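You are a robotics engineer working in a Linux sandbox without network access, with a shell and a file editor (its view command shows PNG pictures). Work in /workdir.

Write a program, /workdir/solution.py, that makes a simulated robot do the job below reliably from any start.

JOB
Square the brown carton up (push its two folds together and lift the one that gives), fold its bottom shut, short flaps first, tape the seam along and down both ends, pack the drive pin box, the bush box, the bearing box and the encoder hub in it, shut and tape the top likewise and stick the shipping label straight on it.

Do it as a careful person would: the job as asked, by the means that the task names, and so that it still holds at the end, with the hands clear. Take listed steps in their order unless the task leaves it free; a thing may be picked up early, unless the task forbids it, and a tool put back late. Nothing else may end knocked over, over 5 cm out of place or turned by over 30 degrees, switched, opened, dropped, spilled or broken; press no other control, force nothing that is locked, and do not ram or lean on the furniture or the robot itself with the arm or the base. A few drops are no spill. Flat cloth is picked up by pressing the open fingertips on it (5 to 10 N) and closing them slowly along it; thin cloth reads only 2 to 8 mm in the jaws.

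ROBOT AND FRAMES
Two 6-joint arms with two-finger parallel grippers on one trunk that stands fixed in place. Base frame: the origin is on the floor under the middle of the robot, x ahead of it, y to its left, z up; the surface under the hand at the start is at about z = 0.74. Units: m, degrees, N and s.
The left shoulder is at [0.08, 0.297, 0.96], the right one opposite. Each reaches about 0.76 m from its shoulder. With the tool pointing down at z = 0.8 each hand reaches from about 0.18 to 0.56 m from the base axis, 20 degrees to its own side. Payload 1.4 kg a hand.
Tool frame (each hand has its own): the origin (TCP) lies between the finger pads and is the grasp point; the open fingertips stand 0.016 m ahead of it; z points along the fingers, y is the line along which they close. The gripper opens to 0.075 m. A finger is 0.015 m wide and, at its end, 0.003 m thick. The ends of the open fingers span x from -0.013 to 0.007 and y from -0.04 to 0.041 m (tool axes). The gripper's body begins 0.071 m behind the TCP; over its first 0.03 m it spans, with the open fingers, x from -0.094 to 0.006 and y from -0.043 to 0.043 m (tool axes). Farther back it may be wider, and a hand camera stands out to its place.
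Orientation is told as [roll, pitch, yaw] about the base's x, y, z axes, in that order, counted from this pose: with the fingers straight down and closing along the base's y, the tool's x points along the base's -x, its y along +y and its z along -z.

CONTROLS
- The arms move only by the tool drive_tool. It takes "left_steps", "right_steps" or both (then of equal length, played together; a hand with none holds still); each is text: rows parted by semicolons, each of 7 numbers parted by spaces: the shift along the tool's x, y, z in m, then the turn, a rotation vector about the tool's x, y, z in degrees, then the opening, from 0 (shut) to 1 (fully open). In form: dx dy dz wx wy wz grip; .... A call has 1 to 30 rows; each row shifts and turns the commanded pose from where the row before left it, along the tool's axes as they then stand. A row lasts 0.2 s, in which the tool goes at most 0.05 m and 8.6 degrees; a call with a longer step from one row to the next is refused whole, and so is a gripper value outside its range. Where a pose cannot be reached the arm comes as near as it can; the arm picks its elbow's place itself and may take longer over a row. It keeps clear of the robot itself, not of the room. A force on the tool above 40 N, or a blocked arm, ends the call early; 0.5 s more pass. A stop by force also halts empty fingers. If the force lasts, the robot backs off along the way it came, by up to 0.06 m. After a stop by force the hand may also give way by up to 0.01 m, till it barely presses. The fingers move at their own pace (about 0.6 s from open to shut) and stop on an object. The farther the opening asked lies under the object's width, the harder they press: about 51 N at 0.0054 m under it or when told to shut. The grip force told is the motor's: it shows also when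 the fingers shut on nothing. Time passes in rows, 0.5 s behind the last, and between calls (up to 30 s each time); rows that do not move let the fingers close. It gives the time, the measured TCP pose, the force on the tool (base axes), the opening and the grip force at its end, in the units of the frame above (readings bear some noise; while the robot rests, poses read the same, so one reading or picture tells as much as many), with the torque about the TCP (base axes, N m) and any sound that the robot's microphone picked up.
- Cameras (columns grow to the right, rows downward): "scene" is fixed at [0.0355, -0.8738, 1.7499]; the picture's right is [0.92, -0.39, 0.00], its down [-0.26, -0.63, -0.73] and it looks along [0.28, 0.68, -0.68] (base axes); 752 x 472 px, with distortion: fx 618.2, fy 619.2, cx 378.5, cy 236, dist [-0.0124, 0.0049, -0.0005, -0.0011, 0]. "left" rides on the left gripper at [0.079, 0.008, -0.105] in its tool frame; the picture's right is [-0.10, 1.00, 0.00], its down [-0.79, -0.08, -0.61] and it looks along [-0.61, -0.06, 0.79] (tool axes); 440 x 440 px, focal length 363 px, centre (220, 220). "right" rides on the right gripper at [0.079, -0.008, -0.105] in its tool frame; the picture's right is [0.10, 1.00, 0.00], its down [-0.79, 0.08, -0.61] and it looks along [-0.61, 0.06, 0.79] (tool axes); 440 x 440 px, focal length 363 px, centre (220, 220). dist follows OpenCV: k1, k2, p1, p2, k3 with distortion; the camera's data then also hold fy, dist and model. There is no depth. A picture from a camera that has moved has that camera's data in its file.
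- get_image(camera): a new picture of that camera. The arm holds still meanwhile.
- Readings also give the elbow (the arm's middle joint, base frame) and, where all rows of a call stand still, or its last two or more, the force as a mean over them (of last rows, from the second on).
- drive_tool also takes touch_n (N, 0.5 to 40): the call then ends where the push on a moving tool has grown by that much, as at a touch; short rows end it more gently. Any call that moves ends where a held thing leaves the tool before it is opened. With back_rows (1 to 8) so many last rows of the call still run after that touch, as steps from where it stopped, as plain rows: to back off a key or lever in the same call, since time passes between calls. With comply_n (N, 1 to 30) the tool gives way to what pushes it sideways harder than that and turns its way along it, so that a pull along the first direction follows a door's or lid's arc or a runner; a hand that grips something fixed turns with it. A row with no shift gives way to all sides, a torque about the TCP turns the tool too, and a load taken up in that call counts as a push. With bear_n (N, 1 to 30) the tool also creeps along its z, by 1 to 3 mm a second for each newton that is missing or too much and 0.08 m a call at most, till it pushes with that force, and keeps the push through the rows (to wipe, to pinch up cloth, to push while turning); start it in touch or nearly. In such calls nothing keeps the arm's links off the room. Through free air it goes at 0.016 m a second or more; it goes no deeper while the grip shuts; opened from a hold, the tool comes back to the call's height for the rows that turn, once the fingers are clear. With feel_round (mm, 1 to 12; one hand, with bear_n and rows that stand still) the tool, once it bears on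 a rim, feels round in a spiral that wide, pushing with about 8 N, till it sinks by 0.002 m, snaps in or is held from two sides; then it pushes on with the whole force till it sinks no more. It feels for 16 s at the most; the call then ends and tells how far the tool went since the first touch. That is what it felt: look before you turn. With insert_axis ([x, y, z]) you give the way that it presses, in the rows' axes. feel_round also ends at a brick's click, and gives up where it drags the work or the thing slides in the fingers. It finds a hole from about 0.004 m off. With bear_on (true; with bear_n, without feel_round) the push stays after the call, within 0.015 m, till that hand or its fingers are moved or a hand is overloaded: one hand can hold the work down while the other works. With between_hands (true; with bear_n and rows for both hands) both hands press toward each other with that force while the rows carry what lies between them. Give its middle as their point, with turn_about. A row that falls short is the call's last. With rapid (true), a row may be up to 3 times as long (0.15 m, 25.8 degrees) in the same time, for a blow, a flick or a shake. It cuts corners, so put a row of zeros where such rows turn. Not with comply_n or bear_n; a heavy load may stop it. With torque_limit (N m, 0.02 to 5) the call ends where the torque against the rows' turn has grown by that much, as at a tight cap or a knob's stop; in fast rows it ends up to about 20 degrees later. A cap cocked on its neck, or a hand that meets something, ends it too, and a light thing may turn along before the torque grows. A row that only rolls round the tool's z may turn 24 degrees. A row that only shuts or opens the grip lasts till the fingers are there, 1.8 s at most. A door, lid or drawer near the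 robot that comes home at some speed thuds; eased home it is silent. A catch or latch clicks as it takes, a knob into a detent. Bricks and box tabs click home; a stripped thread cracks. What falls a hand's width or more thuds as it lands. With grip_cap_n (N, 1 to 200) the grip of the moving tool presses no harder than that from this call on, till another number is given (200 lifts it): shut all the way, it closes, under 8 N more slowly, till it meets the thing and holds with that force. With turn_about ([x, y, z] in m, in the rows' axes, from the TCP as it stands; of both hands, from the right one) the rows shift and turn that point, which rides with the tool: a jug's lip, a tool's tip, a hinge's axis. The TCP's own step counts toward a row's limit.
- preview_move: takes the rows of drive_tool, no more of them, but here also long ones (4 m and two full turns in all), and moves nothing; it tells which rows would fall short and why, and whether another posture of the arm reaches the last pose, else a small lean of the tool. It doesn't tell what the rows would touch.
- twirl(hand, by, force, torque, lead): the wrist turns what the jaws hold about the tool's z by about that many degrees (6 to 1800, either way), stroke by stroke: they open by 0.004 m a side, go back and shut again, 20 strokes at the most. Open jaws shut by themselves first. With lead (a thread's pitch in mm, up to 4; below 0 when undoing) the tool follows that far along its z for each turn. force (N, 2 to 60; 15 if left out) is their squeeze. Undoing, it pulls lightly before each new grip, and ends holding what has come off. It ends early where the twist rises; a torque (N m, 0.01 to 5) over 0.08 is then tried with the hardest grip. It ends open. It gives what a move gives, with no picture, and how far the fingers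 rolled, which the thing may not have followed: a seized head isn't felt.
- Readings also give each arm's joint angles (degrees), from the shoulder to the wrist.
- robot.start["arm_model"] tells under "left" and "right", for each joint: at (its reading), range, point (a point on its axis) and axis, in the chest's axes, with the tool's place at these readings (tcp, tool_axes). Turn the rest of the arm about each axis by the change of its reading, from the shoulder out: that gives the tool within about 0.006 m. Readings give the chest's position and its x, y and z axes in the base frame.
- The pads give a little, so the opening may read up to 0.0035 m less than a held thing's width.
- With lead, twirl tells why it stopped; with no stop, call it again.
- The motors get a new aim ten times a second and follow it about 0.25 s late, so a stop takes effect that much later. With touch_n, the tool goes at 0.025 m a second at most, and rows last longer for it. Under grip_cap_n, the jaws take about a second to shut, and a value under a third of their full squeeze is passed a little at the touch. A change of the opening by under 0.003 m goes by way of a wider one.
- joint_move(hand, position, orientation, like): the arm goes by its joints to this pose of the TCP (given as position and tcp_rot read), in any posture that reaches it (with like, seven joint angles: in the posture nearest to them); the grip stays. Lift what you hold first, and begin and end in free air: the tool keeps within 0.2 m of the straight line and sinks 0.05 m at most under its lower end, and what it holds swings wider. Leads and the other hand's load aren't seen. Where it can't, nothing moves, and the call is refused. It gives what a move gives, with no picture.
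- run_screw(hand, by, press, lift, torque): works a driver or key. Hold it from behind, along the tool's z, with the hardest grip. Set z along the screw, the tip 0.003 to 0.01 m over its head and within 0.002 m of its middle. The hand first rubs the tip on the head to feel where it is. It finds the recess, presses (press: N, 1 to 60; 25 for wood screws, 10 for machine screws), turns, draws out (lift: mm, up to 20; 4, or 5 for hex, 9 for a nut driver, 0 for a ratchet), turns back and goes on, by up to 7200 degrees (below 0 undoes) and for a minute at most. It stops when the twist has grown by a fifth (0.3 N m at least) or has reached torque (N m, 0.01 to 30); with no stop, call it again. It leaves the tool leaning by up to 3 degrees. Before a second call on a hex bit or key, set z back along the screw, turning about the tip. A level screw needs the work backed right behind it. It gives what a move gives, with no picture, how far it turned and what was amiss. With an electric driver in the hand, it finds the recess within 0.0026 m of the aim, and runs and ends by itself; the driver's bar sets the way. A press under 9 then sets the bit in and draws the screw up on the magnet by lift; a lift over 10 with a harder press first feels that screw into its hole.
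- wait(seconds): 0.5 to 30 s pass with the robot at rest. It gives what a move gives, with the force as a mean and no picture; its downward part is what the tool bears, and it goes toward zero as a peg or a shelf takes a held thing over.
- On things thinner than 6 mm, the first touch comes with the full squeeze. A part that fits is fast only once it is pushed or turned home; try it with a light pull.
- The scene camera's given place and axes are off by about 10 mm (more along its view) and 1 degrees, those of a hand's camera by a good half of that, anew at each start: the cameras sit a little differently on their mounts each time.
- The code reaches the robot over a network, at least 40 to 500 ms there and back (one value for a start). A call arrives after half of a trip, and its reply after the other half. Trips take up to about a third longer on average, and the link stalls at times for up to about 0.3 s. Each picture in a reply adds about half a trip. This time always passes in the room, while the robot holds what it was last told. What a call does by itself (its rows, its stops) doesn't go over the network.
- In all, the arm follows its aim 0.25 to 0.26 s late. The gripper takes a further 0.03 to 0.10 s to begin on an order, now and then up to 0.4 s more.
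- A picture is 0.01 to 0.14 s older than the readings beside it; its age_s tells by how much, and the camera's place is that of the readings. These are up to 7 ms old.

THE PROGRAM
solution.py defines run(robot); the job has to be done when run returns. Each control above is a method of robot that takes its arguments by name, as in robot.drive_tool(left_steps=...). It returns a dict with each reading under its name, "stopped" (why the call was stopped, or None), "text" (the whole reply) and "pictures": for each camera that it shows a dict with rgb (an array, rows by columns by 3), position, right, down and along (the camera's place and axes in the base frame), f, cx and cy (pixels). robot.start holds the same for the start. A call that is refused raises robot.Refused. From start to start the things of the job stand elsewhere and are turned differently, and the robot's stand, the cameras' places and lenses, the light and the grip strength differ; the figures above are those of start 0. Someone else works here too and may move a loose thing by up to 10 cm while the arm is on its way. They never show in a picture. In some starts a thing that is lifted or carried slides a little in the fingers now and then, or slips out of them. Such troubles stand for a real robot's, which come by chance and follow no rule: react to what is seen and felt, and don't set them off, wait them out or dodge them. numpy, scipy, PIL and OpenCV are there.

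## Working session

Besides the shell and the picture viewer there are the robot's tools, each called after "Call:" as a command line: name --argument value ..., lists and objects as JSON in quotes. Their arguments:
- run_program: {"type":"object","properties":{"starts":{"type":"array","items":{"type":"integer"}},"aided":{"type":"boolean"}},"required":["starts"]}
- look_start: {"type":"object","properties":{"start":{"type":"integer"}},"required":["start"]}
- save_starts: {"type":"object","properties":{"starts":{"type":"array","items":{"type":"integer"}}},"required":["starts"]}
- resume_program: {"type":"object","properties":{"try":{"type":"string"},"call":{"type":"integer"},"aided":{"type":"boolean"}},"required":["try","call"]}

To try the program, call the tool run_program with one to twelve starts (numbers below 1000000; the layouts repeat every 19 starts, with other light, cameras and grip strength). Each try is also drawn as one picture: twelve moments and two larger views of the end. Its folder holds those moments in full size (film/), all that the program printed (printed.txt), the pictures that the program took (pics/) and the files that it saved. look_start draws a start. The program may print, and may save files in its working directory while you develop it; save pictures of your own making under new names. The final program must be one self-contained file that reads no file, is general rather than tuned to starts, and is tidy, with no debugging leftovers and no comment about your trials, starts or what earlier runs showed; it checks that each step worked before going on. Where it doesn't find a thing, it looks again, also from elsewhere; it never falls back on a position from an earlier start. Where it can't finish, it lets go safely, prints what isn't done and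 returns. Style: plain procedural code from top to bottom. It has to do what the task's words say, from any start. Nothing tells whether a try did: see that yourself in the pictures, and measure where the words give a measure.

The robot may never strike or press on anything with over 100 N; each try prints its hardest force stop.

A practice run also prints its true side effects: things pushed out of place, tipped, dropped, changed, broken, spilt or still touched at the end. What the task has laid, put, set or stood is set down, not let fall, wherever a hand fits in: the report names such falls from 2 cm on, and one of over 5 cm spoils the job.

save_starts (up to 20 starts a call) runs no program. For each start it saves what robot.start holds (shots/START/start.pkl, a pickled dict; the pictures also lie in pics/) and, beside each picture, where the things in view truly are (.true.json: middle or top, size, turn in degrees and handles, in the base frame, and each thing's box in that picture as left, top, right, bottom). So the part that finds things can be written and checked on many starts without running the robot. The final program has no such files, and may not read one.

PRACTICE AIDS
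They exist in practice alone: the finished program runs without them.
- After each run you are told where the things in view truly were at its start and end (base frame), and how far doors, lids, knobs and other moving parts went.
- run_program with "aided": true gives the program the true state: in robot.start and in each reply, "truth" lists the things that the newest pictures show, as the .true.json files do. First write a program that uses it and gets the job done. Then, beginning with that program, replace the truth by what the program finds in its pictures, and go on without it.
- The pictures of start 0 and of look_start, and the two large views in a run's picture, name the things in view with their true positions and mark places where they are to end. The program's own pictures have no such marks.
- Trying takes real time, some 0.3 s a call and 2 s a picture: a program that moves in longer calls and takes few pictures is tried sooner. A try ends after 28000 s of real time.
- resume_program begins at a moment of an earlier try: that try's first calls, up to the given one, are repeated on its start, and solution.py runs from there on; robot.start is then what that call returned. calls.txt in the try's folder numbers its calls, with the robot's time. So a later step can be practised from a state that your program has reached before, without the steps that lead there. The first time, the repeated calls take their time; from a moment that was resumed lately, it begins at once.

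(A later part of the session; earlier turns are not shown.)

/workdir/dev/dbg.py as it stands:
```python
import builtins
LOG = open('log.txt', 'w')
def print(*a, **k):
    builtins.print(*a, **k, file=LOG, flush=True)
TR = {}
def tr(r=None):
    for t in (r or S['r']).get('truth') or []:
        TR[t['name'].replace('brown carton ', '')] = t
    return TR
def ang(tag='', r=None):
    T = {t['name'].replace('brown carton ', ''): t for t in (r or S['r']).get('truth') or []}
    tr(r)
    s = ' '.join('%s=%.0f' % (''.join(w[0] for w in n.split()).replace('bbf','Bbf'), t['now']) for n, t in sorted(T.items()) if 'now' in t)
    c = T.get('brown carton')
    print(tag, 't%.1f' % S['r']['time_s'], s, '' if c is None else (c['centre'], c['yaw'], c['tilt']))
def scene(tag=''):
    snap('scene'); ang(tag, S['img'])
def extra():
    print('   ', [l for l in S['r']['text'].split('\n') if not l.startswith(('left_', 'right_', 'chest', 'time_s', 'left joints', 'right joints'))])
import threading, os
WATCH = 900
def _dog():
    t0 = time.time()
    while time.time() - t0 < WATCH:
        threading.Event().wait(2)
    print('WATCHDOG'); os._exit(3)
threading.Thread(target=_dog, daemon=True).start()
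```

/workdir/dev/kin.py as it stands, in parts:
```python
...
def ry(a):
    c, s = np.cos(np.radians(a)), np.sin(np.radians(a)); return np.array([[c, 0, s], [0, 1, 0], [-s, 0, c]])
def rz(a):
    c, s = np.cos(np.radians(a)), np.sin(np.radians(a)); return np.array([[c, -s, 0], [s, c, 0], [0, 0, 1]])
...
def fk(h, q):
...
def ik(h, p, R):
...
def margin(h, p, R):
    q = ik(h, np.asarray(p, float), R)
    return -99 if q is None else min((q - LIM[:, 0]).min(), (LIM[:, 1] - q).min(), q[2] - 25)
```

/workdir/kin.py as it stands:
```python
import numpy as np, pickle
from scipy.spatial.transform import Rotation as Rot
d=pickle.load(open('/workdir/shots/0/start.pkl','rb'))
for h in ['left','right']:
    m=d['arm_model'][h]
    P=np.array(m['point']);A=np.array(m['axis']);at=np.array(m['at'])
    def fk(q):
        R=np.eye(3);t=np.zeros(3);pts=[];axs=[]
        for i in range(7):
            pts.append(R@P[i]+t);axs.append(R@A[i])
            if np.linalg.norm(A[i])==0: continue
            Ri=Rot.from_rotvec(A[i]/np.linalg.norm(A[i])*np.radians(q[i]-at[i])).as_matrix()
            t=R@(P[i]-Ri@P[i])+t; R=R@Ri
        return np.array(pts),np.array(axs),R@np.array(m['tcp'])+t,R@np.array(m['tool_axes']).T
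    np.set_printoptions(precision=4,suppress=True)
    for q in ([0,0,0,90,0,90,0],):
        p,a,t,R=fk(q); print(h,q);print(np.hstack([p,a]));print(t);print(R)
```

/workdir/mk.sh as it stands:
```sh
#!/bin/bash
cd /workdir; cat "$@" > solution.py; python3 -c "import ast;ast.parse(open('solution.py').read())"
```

```bash
cd /workdir
cat > dev/lib1.py <<'E'
import json, pickle, time
import numpy as np, cv2
from scipy.spatial.transform import Rotation as Rot
np.set_printoptions(precision=4, suppress=True, linewidth=160)
R0 = np.diag([-1.0, 1.0, -1.0])
HANDS = ('left', 'right')
S = {'off': {'left': np.array([-1.06, 0.65, -0.39, 1.97, -0.35, 0.26]), 'right': np.array([-0.49, 2.02, -1.59, 2.41, -0.11, -1.98])}}
def rpy(r, p, y):
    return Rot.from_euler('xyz', [r, p, y], degrees=True).as_matrix() @ R0
def torques(q):
    p, R, (p2, p3, p4, p5) = fk('right', q); R1 = rz(q[0]); R4 = R1 @ ry(q[1] + q[2] + q[3] - 90)
    ms = [(1.24, (p2 + p3) / 2), (0.85, (p3 + p4) / 2), (0.46, p5 + R4 @ [0, 0, 0.055]), (0.35, p5), (0.6, p + R @ [-0.04, 0, -0.1])]
    ax = [(p2, R1[:, 1], 0), (p3, R1[:, 1], 1), (p4, R1[:, 1], 2), (p5, -R4[:, 2], 3), (p5, R[:, 2], 4)]
    return np.array([0] + [sum(9.81 * m * ((c - o)[0] * a[1] - (c - o)[1] * a[0]) for m, c in ms[k:]) for o, a, k in ax])
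def sag(h, q):
    t = torques(q)
    return S['off'][h] + np.array([0, -0.05, 0.04, 0.5, -1.14, 0]) * t + np.array([0, 0.23, -0.71, -0.06, -0.09, 0.23]) * np.tanh(t / 0.05)
def read(h):
    r = S['r']
    return np.array(r[h + '_position']), rpy(*r[h + '_tcp_rot'])
def joints(h):
    q = ik(h, *read(h)); j = np.array(S['r'][h + '_joint angles'])[[0, 1, 3, 4, 5, 6]]
    return j if q is None or np.abs(q - j).max() > 3 else q
def meas(h):
    q = joints(h)
    return fk(h, q + sag(h, q))[:2]
def to_motor(h, p, R):
    q = ik(h, p, R)
    if q is None: raise RuntimeError('unreachable %s %s' % (h, p))
    return fk(h, q - sag(h, q - sag(h, q)))[:2]
def init(robot):
    S['robot'] = robot; S['r'] = robot.start
    S['cmd'] = {h: meas(h) for h in HANDS}; S['sent'] = {h: read(h) for h in HANDS}
    S['grip'] = {h: min(1.0, robot.start[h + '_finger_gap'] / 0.075) for h in HANDS}
def interp(a, b, n):
    rv = Rot.from_matrix(a[1].T @ b[1]).as_rotvec()
    return [(a[0] + (b[0] - a[0]) * k / n, a[1] @ Rot.from_rotvec(rv * k / n).as_matrix()) for k in range(1, n + 1)]
def nsteps(a, b, step, turn):
    return max(1, int(np.ceil(np.linalg.norm(b[0] - a[0]) / step)), int(np.ceil(np.degrees(Rot.from_matrix(a[1].T @ b[1]).magnitude()) / turn)))
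def play(paths, grips=None, **kw):
    n = len(next(iter(paths.values()))); grips = grips or {}
    for h, ps in paths.items():
        m = [margin(h, *p) for p in ps]
        if min(m) < 3: print('MARGIN', h, ps[int(np.argmin(m))][0], ik(h, *ps[int(np.argmin(m))]))
    for i in range(0, n, 30):
        a = {}
        for h, ps in paths.items():
            g = grips.get(h, S['grip'][h]); g = [g] * n if np.isscalar(g) else g
            p, R = S['sent'][h]; rows = []
            for t, gg in zip(ps[i:i + 30], g[i:i + 30]):
                q, Q = to_motor(h, *t)
                rows.append('%.5f %.5f %.5f %.3f %.3f %.3f %.4f' % (*(R.T @ (q - p)), *np.degrees(Rot.from_matrix(R.T @ Q).as_rotvec()), gg)); p, R = q, Q
            a[h + '_steps'] = '; '.join(rows); S['sent'][h] = (p, R); S['cmd'][h] = t; S['grip'][h] = gg
        S['r'] = S['robot'].drive_tool(**a, **kw)
        ex = [l for l in S['r']['text'].split('\n') if not l.startswith(('left_', 'right_', 'chest', 'time_s', 'left joints', 'right joints'))]
        if ex: print('  >>', ex)
        if S['r']['stopped'] or any('short' in l or 'reach' in l for l in ex) or 'bear_n' in kw:
            for h in paths: S['cmd'][h] = meas(h); S['sent'][h] = read(h)
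            if S['r']['stopped']: break
    return S['r']
def go(left=None, right=None, gl=None, gr=None, step=0.04, turn=7, **kw):
    t = {h: (np.array(v[0], float), v[1] if v[1] is not None else S['cmd'][h][1]) for h, v in (('left', left), ('right', right)) if v is not None}
    g = {h: v for h, v in (('left', gl), ('right', gr)) if v is not None}
    for h in g: t.setdefault(h, S['cmd'][h])
    n = max(nsteps(S['cmd'][h], t[h], step, turn) for h in t)
    return play({h: interp(S['cmd'][h], t[h], n) for h in t}, g, **kw)
def show(tag, hands=HANDS):
    r = S['r']
    for h in hands:
        p, R = meas(h); c = S['cmd'][h]
        print(tag, 't%.0f' % r['time_s'], h[0], p.round(3), 'e', np.round((p - c[0]) * 1000).astype(int), np.round(np.degrees(Rot.from_matrix(R @ c[1].T).as_rotvec())).astype(int), 'F', np.round(r[h + '_ft_force']).astype(int), 'g%.3f' % r[h + '_finger_gap'], np.round(r[h + '_joint angles']).astype(int)[[0, 1, 3, 4, 5, 6]])
def snap(cam):
    r = S['robot'].get_image(camera=cam); S['img'] = r
    return r['pictures'][cam]
def tip(p, R, g=0.0):
    return np.array(p, float) - R @ [0, g, 0.016], R
E
cat > dev/e2.py <<'E'
def run(robot):
    init(robot); tr()
    x=0.365
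    RL=rpy(-15,0,0); RR=rpy(25,0,0)
    go(left=tip([x,0.016,0.83],RL), right=tip([x,-0.417,0.83],RR), gl=0, gr=0)
    go(left=tip([x,0.014,0.75],RL), right=tip([x,-0.415,0.75],RR)); show('b')
    print(robot.preview_move(left_steps='0 0 0.001 0 0 0 0; 0 0 -0.6 0 0 0 0')['text'])
    go(left=tip([x,0.012,0.737],RL), right=tip([x,-0.413,0.737],RR),step=0.005); show('c')
    scene()
    go(left=tip([x,0.001,0.739],RL), right=tip([x,-0.400,0.739],RR),step=0.004); show('d'); ang(); snap('right');snap('left')
    p0=np.array([x,-0.398,0.741])
    for th in [5,10,15,20,30,45,60,75,90,100]:
        t=np.radians(th); r=0.17
        go(right=tip(p0+[0,r*(1-np.cos(t))+0.003,r*np.sin(t)*(1-0.15*min(1,th/45))],RR), left=tip([x,0.003,0.739+(0.01 if th>45 else 0)],rpy(-15-max(0,th-45)*0.3,0,0)) ,step=0.01); show('th%d'%th); ang()
        if th in (10,30,60,100): scene()
    p=S['cmd']['right'][0]
    go(right=(p+[0,-0.15,0],RR), step=0.01); scene()
    S['r']=robot.wait(seconds=10); ang()
E
python3 - <<'E'
s=open('/workdir/dev/dbg.py').read()
a=s.index('def ang('); b=s.index('def scene(')
s=s[:a]+'''def ang(tag='', r=None):
    T = {t['name'].replace('brown carton ', ''): t for t in (r or S['r']).get('truth') or []}
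    tr(r)
    f = lambda n: '%.0f' % (T[n]['now'] + 0.0) if n in T else '?'
    s = 'wall %s bot[lrfb] %s top %s' % (f('left wall') if 'left wall' in T else f('right wall'), ','.join(f(w + ' bottom flap') for w in ('left', 'right', 'front', 'back')), ','.join(f(w + ' top flap') for w in ('left', 'right', 'front', 'back')))
    c = T.get('brown carton')
    print('   ', tag, s, '' if c is None else (c['centre'], c['yaw'], c['tilt']))
'''+s[b:]
open('/workdir/dev/dbg.py','w').write(s)
E
./mk.sh dev/lib1.py dev/kin.py dev/col.py dev/dbg.py dev/e2.py
```

```text
(no output)
```

Call:
run_program --starts '[16]' --aided true

```text
start 16: the program ran to its end; ended at 38 s after 25 calls; force stops 2, the hardest at 49 N; side effects: spares label feed is still touched; picture: runs/009_start16/film.png
truly, at the start (base frame, m): brown carton middle [0.375, -0.115, 0.742], turned -90.0 degrees; drive pin box middle [0.316, 0.285, 0.755], turned 128.0 degrees; brown carton inside top [0.33, -0.115, 0.828], turned -90.0 degrees; bush box middle [0.241, 0.154, 0.755], turned -159.0 degrees; bearing box middle [0.274, 0.041, 0.75], turned -92.0 degrees; encoder hub middle [0.36, 0.08, 0.753], turned -90.0 degrees; shipping label middle [0.49, 0.13, 0.815], turned -90.0 degrees; brown carton front bottom flap middle [0.281, -0.115, 0.742], turned to 0.0 degrees (shut 90.0, open 0.0); brown carton left bottom flap middle [0.285, -0.08, 0.749], turned to 0.0 degrees (shut 90.0, open 0.0); brown carton left wall middle [0.375, -0.08, 0.749], turned to 2.0 degrees (shut 90.0, open 0.0); brown carton back bottom flap middle [0.281, -0.285, 0.752], turned to 0.0 degrees (shut 90.0, open 0.0); brown carton back wall middle [0.375, -0.285, 0.752], turned to 178.0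 degrees (shut 90.0, open 0.0); brown carton left top flap middle [0.465, -0.08, 0.749], turned to 0.0 degrees (shut 90.0, open 0.0); brown carton front top flap middle [0.469, -0.115, 0.742], turned to 0.0 degrees (shut 90.0, open 0.0); label feeder middle [0.516, 0.13, 0.777], turned -90.0 degrees; brown carton right bottom flap middle [0.285, -0.32, 0.745], turned to -0.0 degrees (shut 90.0, open 0.0)
truly, at the end (base frame, m): brown carton middle [0.375, -0.099, 0.742], turned -89.0 degrees; drive pin box middle [0.316, 0.285, 0.755], turned 128.0 degrees; bush box middle [0.241, 0.154, 0.755], turned -159.0 degrees; bearing box middle [0.273, 0.047, 0.75], turned -89.0 degrees; encoder hub middle [0.36, 0.08, 0.753], turned -90.0 degrees; shipping label middle [0.49, 0.13, 0.815], turned -90.0 degrees; brown carton left wall middle [0.375, -0.062, 0.765], turned to 13.3 degrees (shut 90.0, open 0.0); brown carton left bottom flap middle [0.285, -0.063, 0.765], turned to 0.1 degrees (shut 90.0, open 0.0); brown carton left top flap middle [0.464, -0.06, 0.765], turned to 0.0 degrees (shut 90.0, open 0.0); red tape gun middle [0.394, -0.514, 0.769], turned 5.0 degrees; brown carton front bottom flap middle [0.282, -0.101, 0.742], turned to 0.7 degrees (shut 90.0, open 0.0); label feeder middle [0.516, 0.13, 0.777], turned -90.0 degrees; brown carton right wall middle [0.38, -0.303, 0.761], turned to 13.3 degrees (shut 90.0, open 0.0); brown carton back wall middle [0.379, -0.265, 0.785], turned to 166.7 degrees (shut 90.0, open 0.0); brown carton right bottom flap middle [0.29, -0.304, 0.761], turned to -0.0 degrees (shut 90.0, open 0.0); brown carton back bottom flap middle [0.285, -0.267, 0.785], turned to 0.0 degrees (shut 90.0, open 0.0)
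truly, parts that move: brown carton front bottom flap turns from 90 (shut) to 0 (open) degrees: 0 at the start, 0 to 0.9 on the way, 0.7 at the end; brown carton left bottom flap turns from 90 (shut) to 0 (open) degrees: 0 at the start, 0 to 0.1 on the way, 0.1 at the end; brown carton left wall turns from 90 (shut) to 0 (open) degrees: 2 at the start, 2 to 63.6 on the way, 13.3 at the end; brown carton back bottom flap turns from 90 (shut) to 0 (open) degrees: 0 at the start, 0 to 0 on the way, 0 at the end; brown carton back wall turns from 90 (shut) to 0 (open) degrees: 178 at the start, 116.4 to 178 on the way, 166.7 at the end; brown carton left top flap turns from 90 (shut) to 0 (open) degrees: 0 at the start, 0 to 0 on the way, 0 at the end; brown carton front top flap turns from 90 (shut) to 0 (open) degrees: 0 at the start, 0 to 0 on the way, -0 at the end; brown carton right bottom flap turns from 90 (shut) to 0 (open) degrees: -0 at the start, -0 to -0 on the way, -0 at the end
```

```bash
cd /workdir; ./L 250
```

```text
b t4 l [0.364 0.022 0.768] e [-1  4  3] [1 0 0] F [0 0 1] g0.000 [35 44 95 31 78 34]
b t4 r [ 0.36  -0.422  0.768] e [-5  0  3] [0 1 0] F [0 0 0] g0.000 [-28  45  96  50  69 -29]
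left hand would fall short: row 2 (row 2: joint 4 at its end (1 is at the shoulder); short by 0.3 m and 0.0 degrees; no clear posture reaches the last pose from here)
c t5 l [0.365 0.02  0.758] e [0 3 6] [0 0 0] F [ 0  3 11] g0.000 [35 46 95 29 78 35]
c t5 r [ 0.362 -0.417  0.757] e [-3  3  6] [1 1 0] F [0 2 6] g0.000 [-28  46  96  49  68 -29]
     wall 2 bot[lrfb] 0,0,0,0 top 0,?,?,0 ([0.376, -0.109, 0.743], -90.0, 0)
d t7 l [0.365 0.018 0.758] e [ 0 13  4] [ 2  0 -1] F [ 0  9 12] g0.000 [36 46 93 32 80 35]
d t7 r [ 0.363 -0.409  0.754] e [-2 -2  0] [0 0 1] F [ 2 -6  4] g0.000 [-27  46  99  46  69 -28]
     wall 2 bot[lrfb] 0,0,0,0 top 0,?,0,? ([0.376, -0.104, 0.746], -90.0, 2)
th5 t8 l [0.365 0.018 0.758] e [ 0 11  4] [2 0 0] F [ 3  4 14] g0.000 [36 46 94 31 80 35]
th5 t8 r [ 0.369 -0.409  0.765] e [ 4 -8 -5] [-1 -1  1] F [ 2 -4 -2] g0.000 [-26  43  99  46  69 -28]
     wall 2 bot[lrfb] 0,0,0,0 top 0,?,?,? ([0.377, -0.104, 0.749], -89.0, 1)
th10 t10 l [0.365 0.018 0.758] e [ 0 11  4] [2 0 0] F [ 4  4 14] g0.000 [36 46 94 31 80 35]
th10 t10 r [ 0.369 -0.408  0.779] e [ 4 -9 -5] [-2 -1  1] F [ 1 -4 -1] g0.000 [-26  41  99  48  69 -28]
     wall 2 bot[lrfb] 0,0,0,0 top 0,?,?,? ([0.377, -0.104, 0.753], -89.0, 2)
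     wall 2 bot[lrfb] 0,0,0,0 top 0,?,?,0 ([0.377, -0.104, 0.753], -89.0, 2)
th15 t11 l [0.365 0.018 0.758] e [ 0 11  4] [2 0 0] F [ 3  4 13] g0.000 [36 46 94 31 80 35]
th15 t11 r [ 0.37  -0.407  0.791] e [  5 -11  -6] [-3 -2  1] F [ 2 -5 -1] g0.000 [-25  39  99  49  70 -27]
     wall 2 bot[lrfb] 0,0,0,0 top 0,?,?,0 ([0.378, -0.104, 0.756], -89.0, 3)
th20 t12 l [0.365 0.018 0.758] e [ 0 11  4] [2 0 0] F [ 3  5 12] g0.000 [36 46 94 31 80 35]
th20 t12 r [ 0.37  -0.405  0.803] e [  5 -14  -7] [-3 -2  2] F [ 2 -6 -2] g0.000 [-25  37  99  51  70 -27]
     wall 2 bot[lrfb] 0,0,0,0 top 0,?,?,0 ([0.378, -0.104, 0.759], -89.0, 5)
th30 t13 l [0.365 0.018 0.758] e [ 0 11  4] [2 0 0] F [ 3  5 13] g0.000 [36 46 94 31 80 35]
th30 t13 r [ 0.373 -0.401  0.822] e [  8 -22 -10] [-6 -2  2] F [ 0 -9  0] g0.000 [-23  34  99  52  72 -26]
     wall 2 bot[lrfb] 0,0,0,0 top 0,?,?,0 ([0.378, -0.104, 0.765], -89.0, 7)
     wall 2 bot[lrfb] 0,0,0,0 top 0,?,0,? ([0.378, -0.104, 0.765], -89.0, 8)
th45 t15 l [0.365 0.018 0.758] e [ 0 11  4] [2 0 0] F [ 3  6 12] g0.000 [36 46 94 31 80 35]
th45 t15 r [ 0.371 -0.378  0.848] e [  6 -26 -10] [-7 -2  2] F [  2 -10   2] g0.000 [-19  28 101  54  73 -21]
     wall 34 bot[lrfb] 0,0,1,0 top 0,?,0,0 ([0.378, -0.105, 0.746], -89.0, 2)
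th60 t17 l [0.365 0.022 0.76 ] e [ 0 14 -4] [4 0 0] F [4 3 2] g0.000 [35 45 97 28 78 35]
th60 t17 r [ 0.371 -0.351  0.873] e [  6 -35  -8] [-10  -2   3] F [  0 -15  11] g0.000 [-14  23 102  56  75 -17]
     wall 45 bot[lrfb] 0,0,1,0 top 0,?,0,0 ([0.377, -0.102, 0.746], -89.0, 2)
     wall 45 bot[lrfb] 0,0,1,0 top 0,?,?,0 ([0.377, -0.102, 0.746], -89.0, 2)
th75 t19 l [0.365 0.026 0.759] e [ 0 17 -4] [ 5 -1 -2] F [ 0  3 10] g0.000 [ 34  43 100  23  75  32]
th75 t19 r [ 0.369 -0.322  0.892] e [  4 -46  -3] [-13  -2   3] F [  0 -23  27] g0.000 [ -8  19 102  57  78 -11]
     wall 56 bot[lrfb] 0,0,1,0 top 0,?,?,0 ([0.377, -0.1, 0.747], -89.0, 2)
  >> ['stops so far: 1, the hardest at 46 N', 'stopped in row 4 (right hand): the force on the tool passed its limit at 46 N (the readings are from after the stop); the commanded pose is now the measured one']
th90 t20 l [0.365 0.029 0.759] e [0 0 0] [0 0 0] F [-3  1  1] g0.000 [ 33  43 101  23  74  30]
th90 t20 r [ 0.372 -0.32   0.898] e [0 0 0] [0 0 0] F [ 0 -6  6] g0.000 [ -6  18 102  56  81  -9]
     wall 58 bot[lrfb] 0,0,1,0 top 0,?,?,0 ([0.376, -0.099, 0.747], -89.0, 2)
  >> ['stops so far: 2, the hardest at 49 N', 'stopped in row 9 (right hand): the force on the tool passed its limit at 49 N (the readings are from after the stop); the commanded pose is now the measured one']
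th100 t22 l [0.365 0.031 0.759] e [0 0 0] [0 0 0] F [-2  1  4] g0.000 [ 32  42 103  20  72  27]
th100 t22 r [ 0.372 -0.305  0.906] e [0 0 0] [0 0 0] F [ 1 -6  8] g0.000 [ -2  16 103  57  86  -5]
     wall 64 bot[lrfb] 0,0,1,0 top 0,?,?,0 ([0.376, -0.099, 0.747], -89.0, 3)
     wall 63 bot[lrfb] 0,0,1,0 top 0,0,?,0 ([0.376, -0.099, 0.747], -89.0, 3)
  >> ['stops so far: 2, the hardest at 49 N']
     wall 13 bot[lrfb] 0,0,1,0 top 0,?,?,? ([0.375, -0.099, 0.742], -89.0, 0)
     wall 13 bot[lrfb] 0,0,1,0 top 0,?,?,? ([0.375, -0.099, 0.742], -89.0, 0)
```

```bash
cd /workdir; cat > M <<'E'
#!/bin/bash
# M cols scale sed-range [glob] : montage of last run's pics (scene cropped)
cd /workdir; R=${RUN:-$(ls -d runs/*/ | tail -1)}; python3 - "$1" "$2" $(ls $R/pics/*${4:-}.png | grep -v 000_ | sed -n "$3") <<'P'
import sys,os,cv2,numpy as np
cols=int(sys.argv[1]); sc=float(sys.argv[2]); ims=[]
crop=[int(v) for v in os.environ.get('CROP','170,30,610,470').split(',')]
for f in sys.argv[3:]:
    im=cv2.imread(f)
    if 'scene' in f: im=im[crop[1]:crop[3],crop[0]:crop[2]]
    im=cv2.resize(im,(int(440*sc),int(440*sc)),interpolation=cv2.INTER_CUBIC if sc*440>im.shape[0] else cv2.INTER_AREA); cv2.putText(im,os.path.basename(f)[:5],(2,14),0,0.5,(0,255,255)); ims.append(im)
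while len(ims)%cols: ims.append(ims[0]*0)
cv2.imwrite('v/a.png',np.vstack([np.hstack(ims[i:i+cols]) for i in range(0,len(ims),cols)]))
P
E
chmod +x M; ./M 3 1.0 '2,7p'
```

```text
(no output)
```

View /workdir/v/a.png

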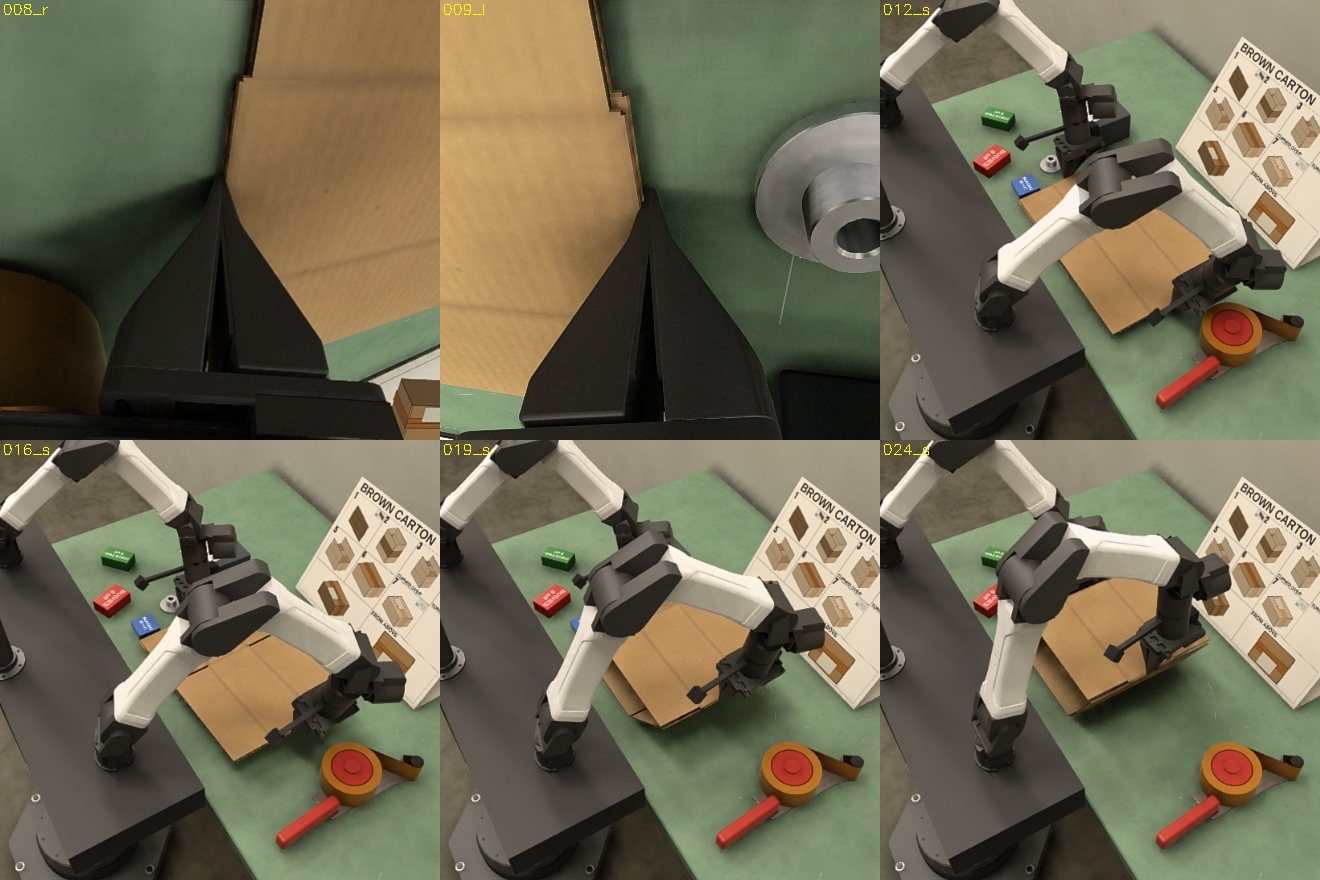

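```bash
cd /workdir
cat > dev/e5.py <<'E'
def point(h, off):
    p, R = meas(h); return p + R @ off
def track(goals, off, gain=1.0, step=0.012, lim=0.035, **kw):
    t = {}
    for h, (P, R) in goals.items():
        c = S['cmd'][h]; b = (c[0] + c[1] @ off[h] - point(h, off[h])) * gain
        b *= min(1, lim / max(np.linalg.norm(b), 1e-9))
        t[h] = (np.array(P) + b - R @ off[h], R)
    return go(**t, step=step, **kw)
def run(robot):
    init(robot); tr()
    x=0.372
    RL=rpy(-15,0,0); RR=rpy(25,0,0)
    off={'left':np.array([-0.002,-0.004,0.008]),'right':np.array([-0.002,0.004,0.008])}
    go(left=tip([x-0.005,0.014,0.83],RL), right=tip([x,-0.417,0.83],RR), gl=0, gr=0)
    go(left=tip([x-0.005,0.012,0.755],RL), right=tip([x,-0.417,0.755],RR))
    go(left=tip([x-0.005,0.010,0.740],RL), right=tip([x,-0.415,0.740],RR),step=0.005); show('c')
    go(left=tip([x-0.005,-0.015,0.742],RL), right=tip([x,-0.392,0.742],RR),step=0.005); show('d'); ang()
    go(left=tip([x-0.005,-0.022,0.742],RL), right=tip([x,-0.382,0.762],RR),step=0.005); show('d'); ang()
    for th,al in [(15,-1),(30,-1),(45,3),(60,10),(75,18),(90,25),(105,32),(120,38),(135,43),(145,46)]:
        t,a=np.radians([th,al]); A=0.241*np.array([0,np.cos(a),np.sin(a)]); B=0.172*np.array([0,-np.cos(t-a),np.sin(t-a)])
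        K=np.array([x,-0.2-(A[1]+B[1])/2,0.746-min(0,A[2])])
        f=min(1,th/75)
        track({'left':(K+A,rpy(-15-30*f**2,0,0)),'right':(K+B,rpy(25+12*f,0,0))},off); show('th%d'%th); ang(np.linalg.norm(point('left',off['left'])-point('right',off['right'])).round(3))
        if th in (30,60,90,120,145): scene()
    S['r']=robot.wait(seconds=3)
    for th,al in [(130,35),(115,25),(100,12),(90,5),(80,0),(70,0),(60,0)]:
        t,a=np.radians([th,al]); A=0.241*np.array([0,np.cos(a),np.sin(a)]); B=0.172*np.array([0,-np.cos(t-a),np.sin(t-a)])
        K=np.array([x,-0.2-(A[1]+B[1])/2,0.746-min(0,A[2])])
        track({'left':(K+A,rpy(-40,0,0)),'right':(K+B,rpy(37,0,0))},off,gain=0.7); show('th%d'%th); ang(np.linalg.norm(point('left',off['left'])-point('right',off['right'])).round(3))
    scene()
    S['r']=robot.wait(seconds=20); ang()
E
./mk.sh dev/lib1.py dev/kin.py dev/col.py dev/dbg.py dev/e5.py
```

```text
(no output)
```

Call:
run_program --starts '[16]' --aided true

```text
start 16: the program ran to its end; ended at 60 s after 30 calls; force stops 0; side effects: spares carton back is still touched; picture: runs/010_start16/film.png
truly, at the start (base frame, m): brown carton middle [0.375, -0.115, 0.742], turned -90.0 degrees; drive pin box middle [0.316, 0.285, 0.755], turned 128.0 degrees; brown carton inside top [0.33, -0.115, 0.828], turned -90.0 degrees; bush box middle [0.241, 0.154, 0.755], turned -159.0 degrees; bearing box middle [0.274, 0.041, 0.75], turned -92.0 degrees; encoder hub middle [0.36, 0.08, 0.753], turned -90.0 degrees; shipping label middle [0.49, 0.13, 0.815], turned -90.0 degrees; brown carton front bottom flap middle [0.281, -0.115, 0.742], turned to 0.0 degrees (shut 90.0, open 0.0); brown carton left bottom flap middle [0.285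, -0.08, 0.749], turned to 0.0 degrees (shut 90.0, open 0.0); brown carton left wall middle [0.375, -0.08, 0.749], turned to 2.0 degrees (shut 90.0, open 0.0); brown carton back bottom flap middle [0.281, -0.285, 0.752], turned to 0.0 degrees (shut 90.0, open 0.0); brown carton back wall middle [0.375, -0.285, 0.752], turned to 178.0 degrees (shut 90.0, open 0.0); brown carton left top flap middle [0.465, -0.08, 0.749], turned to 0.0 degrees (shut 90.0, open 0.0); brown carton front top flap middle [0.469, -0.115, 0.742], turned to 0.0 degrees (shut 90.0, open 0.0); label feeder middle [0.516, 0.13, 0.777], turned -90.0 degrees; brown carton right bottom flap middle [0.285, -0.32, 0.745], turned to -0.0 degrees (shut 90.0, open 0.0)
truly, at the end (base frame, m): brown carton middle [0.378, -0.201, 0.742], turned -91.0 degrees; drive pin box middle [0.316, 0.285, 0.755], turned 128.0 degrees; bush box middle [0.241, 0.154, 0.755], turned -159.0 degrees; bearing box middle [0.274, 0.041, 0.75], turned -92.0 degrees; encoder hub middle [0.36, 0.08, 0.753], turned -90.0 degrees; shipping label middle [0.49, 0.13, 0.815], turned -90.0 degrees; brown carton left wall middle [0.38, -0.089, 0.828], turned to 83.1 degrees (shut 90.0, open 0.0); brown carton right wall middle [0.376, -0.333, 0.828], turned to 83.1 degrees (shut 90.0, open 0.0); brown carton back wall middle [0.377, -0.221, 0.914], turned to 96.9 degrees (shut 90.0, open 0.0); brown carton left bottom flap middle [0.29, -0.088, 0.828], turned to 0.0 degrees (shut 90.0, open 0.0); brown carton right bottom flap middle [0.286, -0.331, 0.828], turned to -0.0 degrees (shut 90.0, open 0.0); brown carton left top flap middle [0.47, -0.092, 0.828], turned to 1.3 degrees (shut 90.0, open 0.0); brown carton right top flap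 middle [0.466, -0.334, 0.828], turned to -0.0 degrees (shut 90.0, open 0.0); brown carton back bottom flap middle [0.284, -0.22, 0.914], turned to 0.0 degrees (shut 90.0, open 0.0); brown carton back top flap middle [0.471, -0.223, 0.914], turned to -0.0 degrees (shut 90.0, open 0.0); brown carton front bottom flap middle [0.284, -0.199, 0.742], turned to 0.1 degrees (shut 90.0, open 0.0)
truly, parts that move: brown carton front bottom flap turns from 90 (shut) to 0 (open) degrees: 0 at the start, 0 to 0.1 on the way, 0.1 at the end; brown carton left bottom flap turns from 90 (shut) to 0 (open) degrees: 0 at the start, 0 to 0 on the way, 0 at the end; brown carton left wall turns from 90 (shut) to 0 (open) degrees: 2 at the start, 2 to 135 on the way, 83.1 at the end; brown carton back bottom flap turns from 90 (shut) to 0 (open) degrees: 0 at the start, 0 to 0 on the way, 0 at the end; brown carton back wall turns from 90 (shut) to 0 (open) degrees: 178 at the start, 45 to 178 on the way, 96.9 at the end; brown carton left top flap turns from 90 (shut) to 0 (open) degrees: 0 at the start, 0 to 1.4 on the way, 1.3 at the end; brown carton front top flap turns from 90 (shut) to 0 (open) degrees: 0 at the start, 0 to 0 on the way, -0 at the end; brown carton right bottom flap turns from 90 (shut) to 0 (open) degrees: -0 at the start, -0 to -0 on the way, -0 at the end
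```

```bash
cd /workdir; ./L 90 | sed 's/ g0.000.*//; s/bot\[lrfb\].*top [^ ]*//'; ./M 3 0.9 '1,6p'
```

```text
c t5 l [0.367 0.017 0.759] e [0 3 4] [0 0 0] F [-1  2  5]
c t5 r [ 0.369 -0.419  0.759] e [-3  3  5] [1 0 0] F [-1  2  5]
d t7 l [0.366 0.013 0.759] e [-1 24  1] [ 5 -1 -1] F [ 1 12 11]
d t7 r [ 0.371 -0.411  0.753] e [ -1 -12  -4] [-3  0  2] F [ 1 -8  2]
     wall 2  ([0.376, -0.108, 0.744], -90.0, 1)
d t8 l [0.366 0.012 0.759] e [-1 29  1] [ 7  0 -1] F [ 1 13 13]
d t8 r [ 0.378 -0.41   0.768] e [  6 -21  -9] [-5 -2  2] F [ 3 -9 -2]
     wall 2  ([0.378, -0.108, 0.748], -89.0, 2)
th15 t10 l [0.366 0.012 0.757] e [-5 33  5] [ 9  1 -1] F [ 1 14 23]
th15 t10 r [ 0.367 -0.409  0.803] e [  4 -20 -10] [-6 -1  1] F [ 1 -6 -1]
    0.411 wall 2  ([0.374, -0.108, 0.758], -91.0, 6)
th30 t12 l [0.365 0.012 0.754] e [-10  45   7] [11  2 -1] F [ 3 18 33]
th30 t12 r [ 0.37  -0.401  0.845] e [  4 -20  -9] [-6 -1  2] F [ 0 -6 -1]
    0.412 wall 2  ([0.375, -0.106, 0.77], -91.0, 12)
     wall 2  ([0.375, -0.106, 0.77], -91.0, 12)
th45 t13 l [0.367 0.011 0.757] e [-11  53  -3] [14  1  0] F [ 4 20 26]
th45 t13 r [ 0.37  -0.397  0.863] e [  4 -25 -12] [-7 -1  1] F [ 1 -8  1]
    0.409 wall 2  ([0.375, -0.105, 0.775], -91.0, 14)
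th60 t15 l [0.367 0.007 0.763] e [-10  59 -32] [18  0  0] F [ 1 15 -6]
th60 t15 r [ 0.376 -0.393  0.879] e [  9 -37 -16] [-10  -3   3] F [  1 -17   3]
    0.404 wall 2  ([0.376, -0.107, 0.781], -89.0, 17)
     wall 2  ([0.376, -0.108, 0.781], -89.0, 17)
th75 t16 l [0.362 0.009 0.789] e [-13  69 -52] [22  1  1] F [ 2 19 -8]
th75 t16 r [ 0.377 -0.393  0.885] e [ 14 -55 -24] [-15  -5   4] F [  4 -24   5]
    0.4 wall 2  ([0.372, -0.106, 0.8], -88.0, 14)
th90 t18 l [0.36  0.002 0.815] e [-15  76 -57] [23  2  1] F [-1 30 -9]
th90 t18 r [ 0.383 -0.399  0.89 ] e [ 21 -76 -30] [-21  -7   7] F [  3 -30   5]
    0.396 wall 2  ([0.373, -0.112, 0.82], -87.0, 11)
     wall 2  ([0.372, -0.112, 0.82], -87.0, 11)
th105 t19 l [0.353 0.001 0.835] e [-23  93 -62] [27  4  1] F [-4 35 -8]
th105 t19 r [ 0.392 -0.397  0.894] e [ 30 -93 -33] [-26  -9   7] F [  4 -35   4]
    0.392 wall 2  ([0.37, -0.112, 0.834], -85.0, 9)
  >> ['stops so far: 1', 'stopped in row 3 (right hand): the arm was blocked (hand on some
th120 t20 l [0.347 0.006 0.842] e [0 0 0] [0 0 0] F [ 1  2 -2]
th120 t20 r [ 0.4   -0.404  0.896] e [0 0 0] [0 0 0] F [-3 -2 -1]
    0.407 wall 11  ([0.369, -0.115, 0.834], -83.0, 4)
     wall 10  ([0.368, -0.115, 0.834], -83.0, 5)
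  >> ['stops so far: 1']
th135 t24 l [ 0.37  -0.099  0.906] e [ 0  8 -7] [1 0 0] F [ 1  3 -1]
th135 t24 r [ 0.368 -0.296  0.922] e [-2 -3  1] [-1 -1  1] F [ 1 -5  1]
    0.182 wall 135  ([0.377, -0.202, 0.817], -91.0, 39)
  >> ['stops so far: 1']
th145 t25 l [ 0.369 -0.101  0.909] e [ -1  28 -20] [7 0 1] F [-3 18 -3]
th145 t25 r [ 0.366 -0.292  0.917] e [ -6 -17  -3] [-4  0  3] F [  2 -16   8]
    0.175 wall 135  ([0.378, -0.2, 0.818], -91.0, 40)
     wall 135  ([0.378, -0.2, 0.818], -91.0, 40)
  >> ['stops so far: 1']
th130 t30 l [ 0.37  -0.107  0.897] e [-2 14 -6] [3 0 1] F [-4 10 -1]
th130 t30 r [ 0.371 -0.3    0.917] e [ -3 -12  -6] [-4  0  2] F [-2 -7  0]
    0.178 wall 135  ([0.381, -0.212, 0.813], -89.0, 36)
  >> ['stops so far: 1']
th115 t32 l [ 0.374 -0.094  0.859] e [ 3 -2  3] [-1 -1  1] F [0 1 0]
th115 t32 r [ 0.369 -0.303  0.931] e [-3  6  4] [2 1 0] F [-2  0  0]
    0.205 wall 125  ([0.379, -0.214, 0.794], -91.0, 26)
  >> ['stops so far: 1']
th100 t34 l [ 0.373 -0.074  0.801] e [ 5 -4  4] [-1 -1  1] F [-1  1  1]
th100 t34 r [ 0.368 -0.32   0.929] e [-4 12 10] [ 4  1 -1] F [-1  2  4]
    0.264 wall 104  ([0.378, -0.204, 0.764], -91.0, 11)
  >> ['stops so far: 1']
th90 t35 l [ 0.372 -0.067  0.77 ] e [ 5 -5  2] [-1 -1  0] F [0 2 1]
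th90 t35 r [ 0.368 -0.329  0.927] e [-5 16 13] [ 5  2 -2] F [-2  2  6]
    0.291 wall 93  ([0.378, -0.201, 0.747], -91.0, 3)
  >> ['stops so far: 1']
th80 t36 l [ 0.371 -0.064  0.757] e [  5 -11   9] [-3  0  0] F [-1  3  5]
th80 t36 r [ 0.368 -0.335  0.926] e [-6 20 17] [ 6  2 -2] F [-1  2  7]
    0.306 wall 88  ([0.378, -0.201, 0.742], -91.0, 0)
  >> ['stops so far: 1']
th70 t38 l [ 0.374 -0.055  0.756] e [  8 -21  13] [-6 -1  0] F [ 3 -4  2]
th70 t38 r [ 0.368 -0.346  0.924] e [-6 26 24] [ 9  3 -4] F [ 0  0 14]
    0.321 wall 84  ([0.378, -0.201, 0.742], -91.0, 0)
  >> ['stops so far: 1']
th60 t39 l [ 0.375 -0.038  0.755] e [ 10 -24  16] [-7 -1  0] F [ 3 -5  3]
th60 t39 r [ 0.367 -0.351  0.921] e [-7 39 39] [13  5 -6] F [ 3 -2 22]
    0.34 wall 83  ([0.378, -0.201, 0.742], -91.0, 0)
     wall 83  ([0.378, -0.201, 0.742], -91.0, 0)
     wall 83  ([0.378, -0.201, 0.742], -91.0, 0)
```

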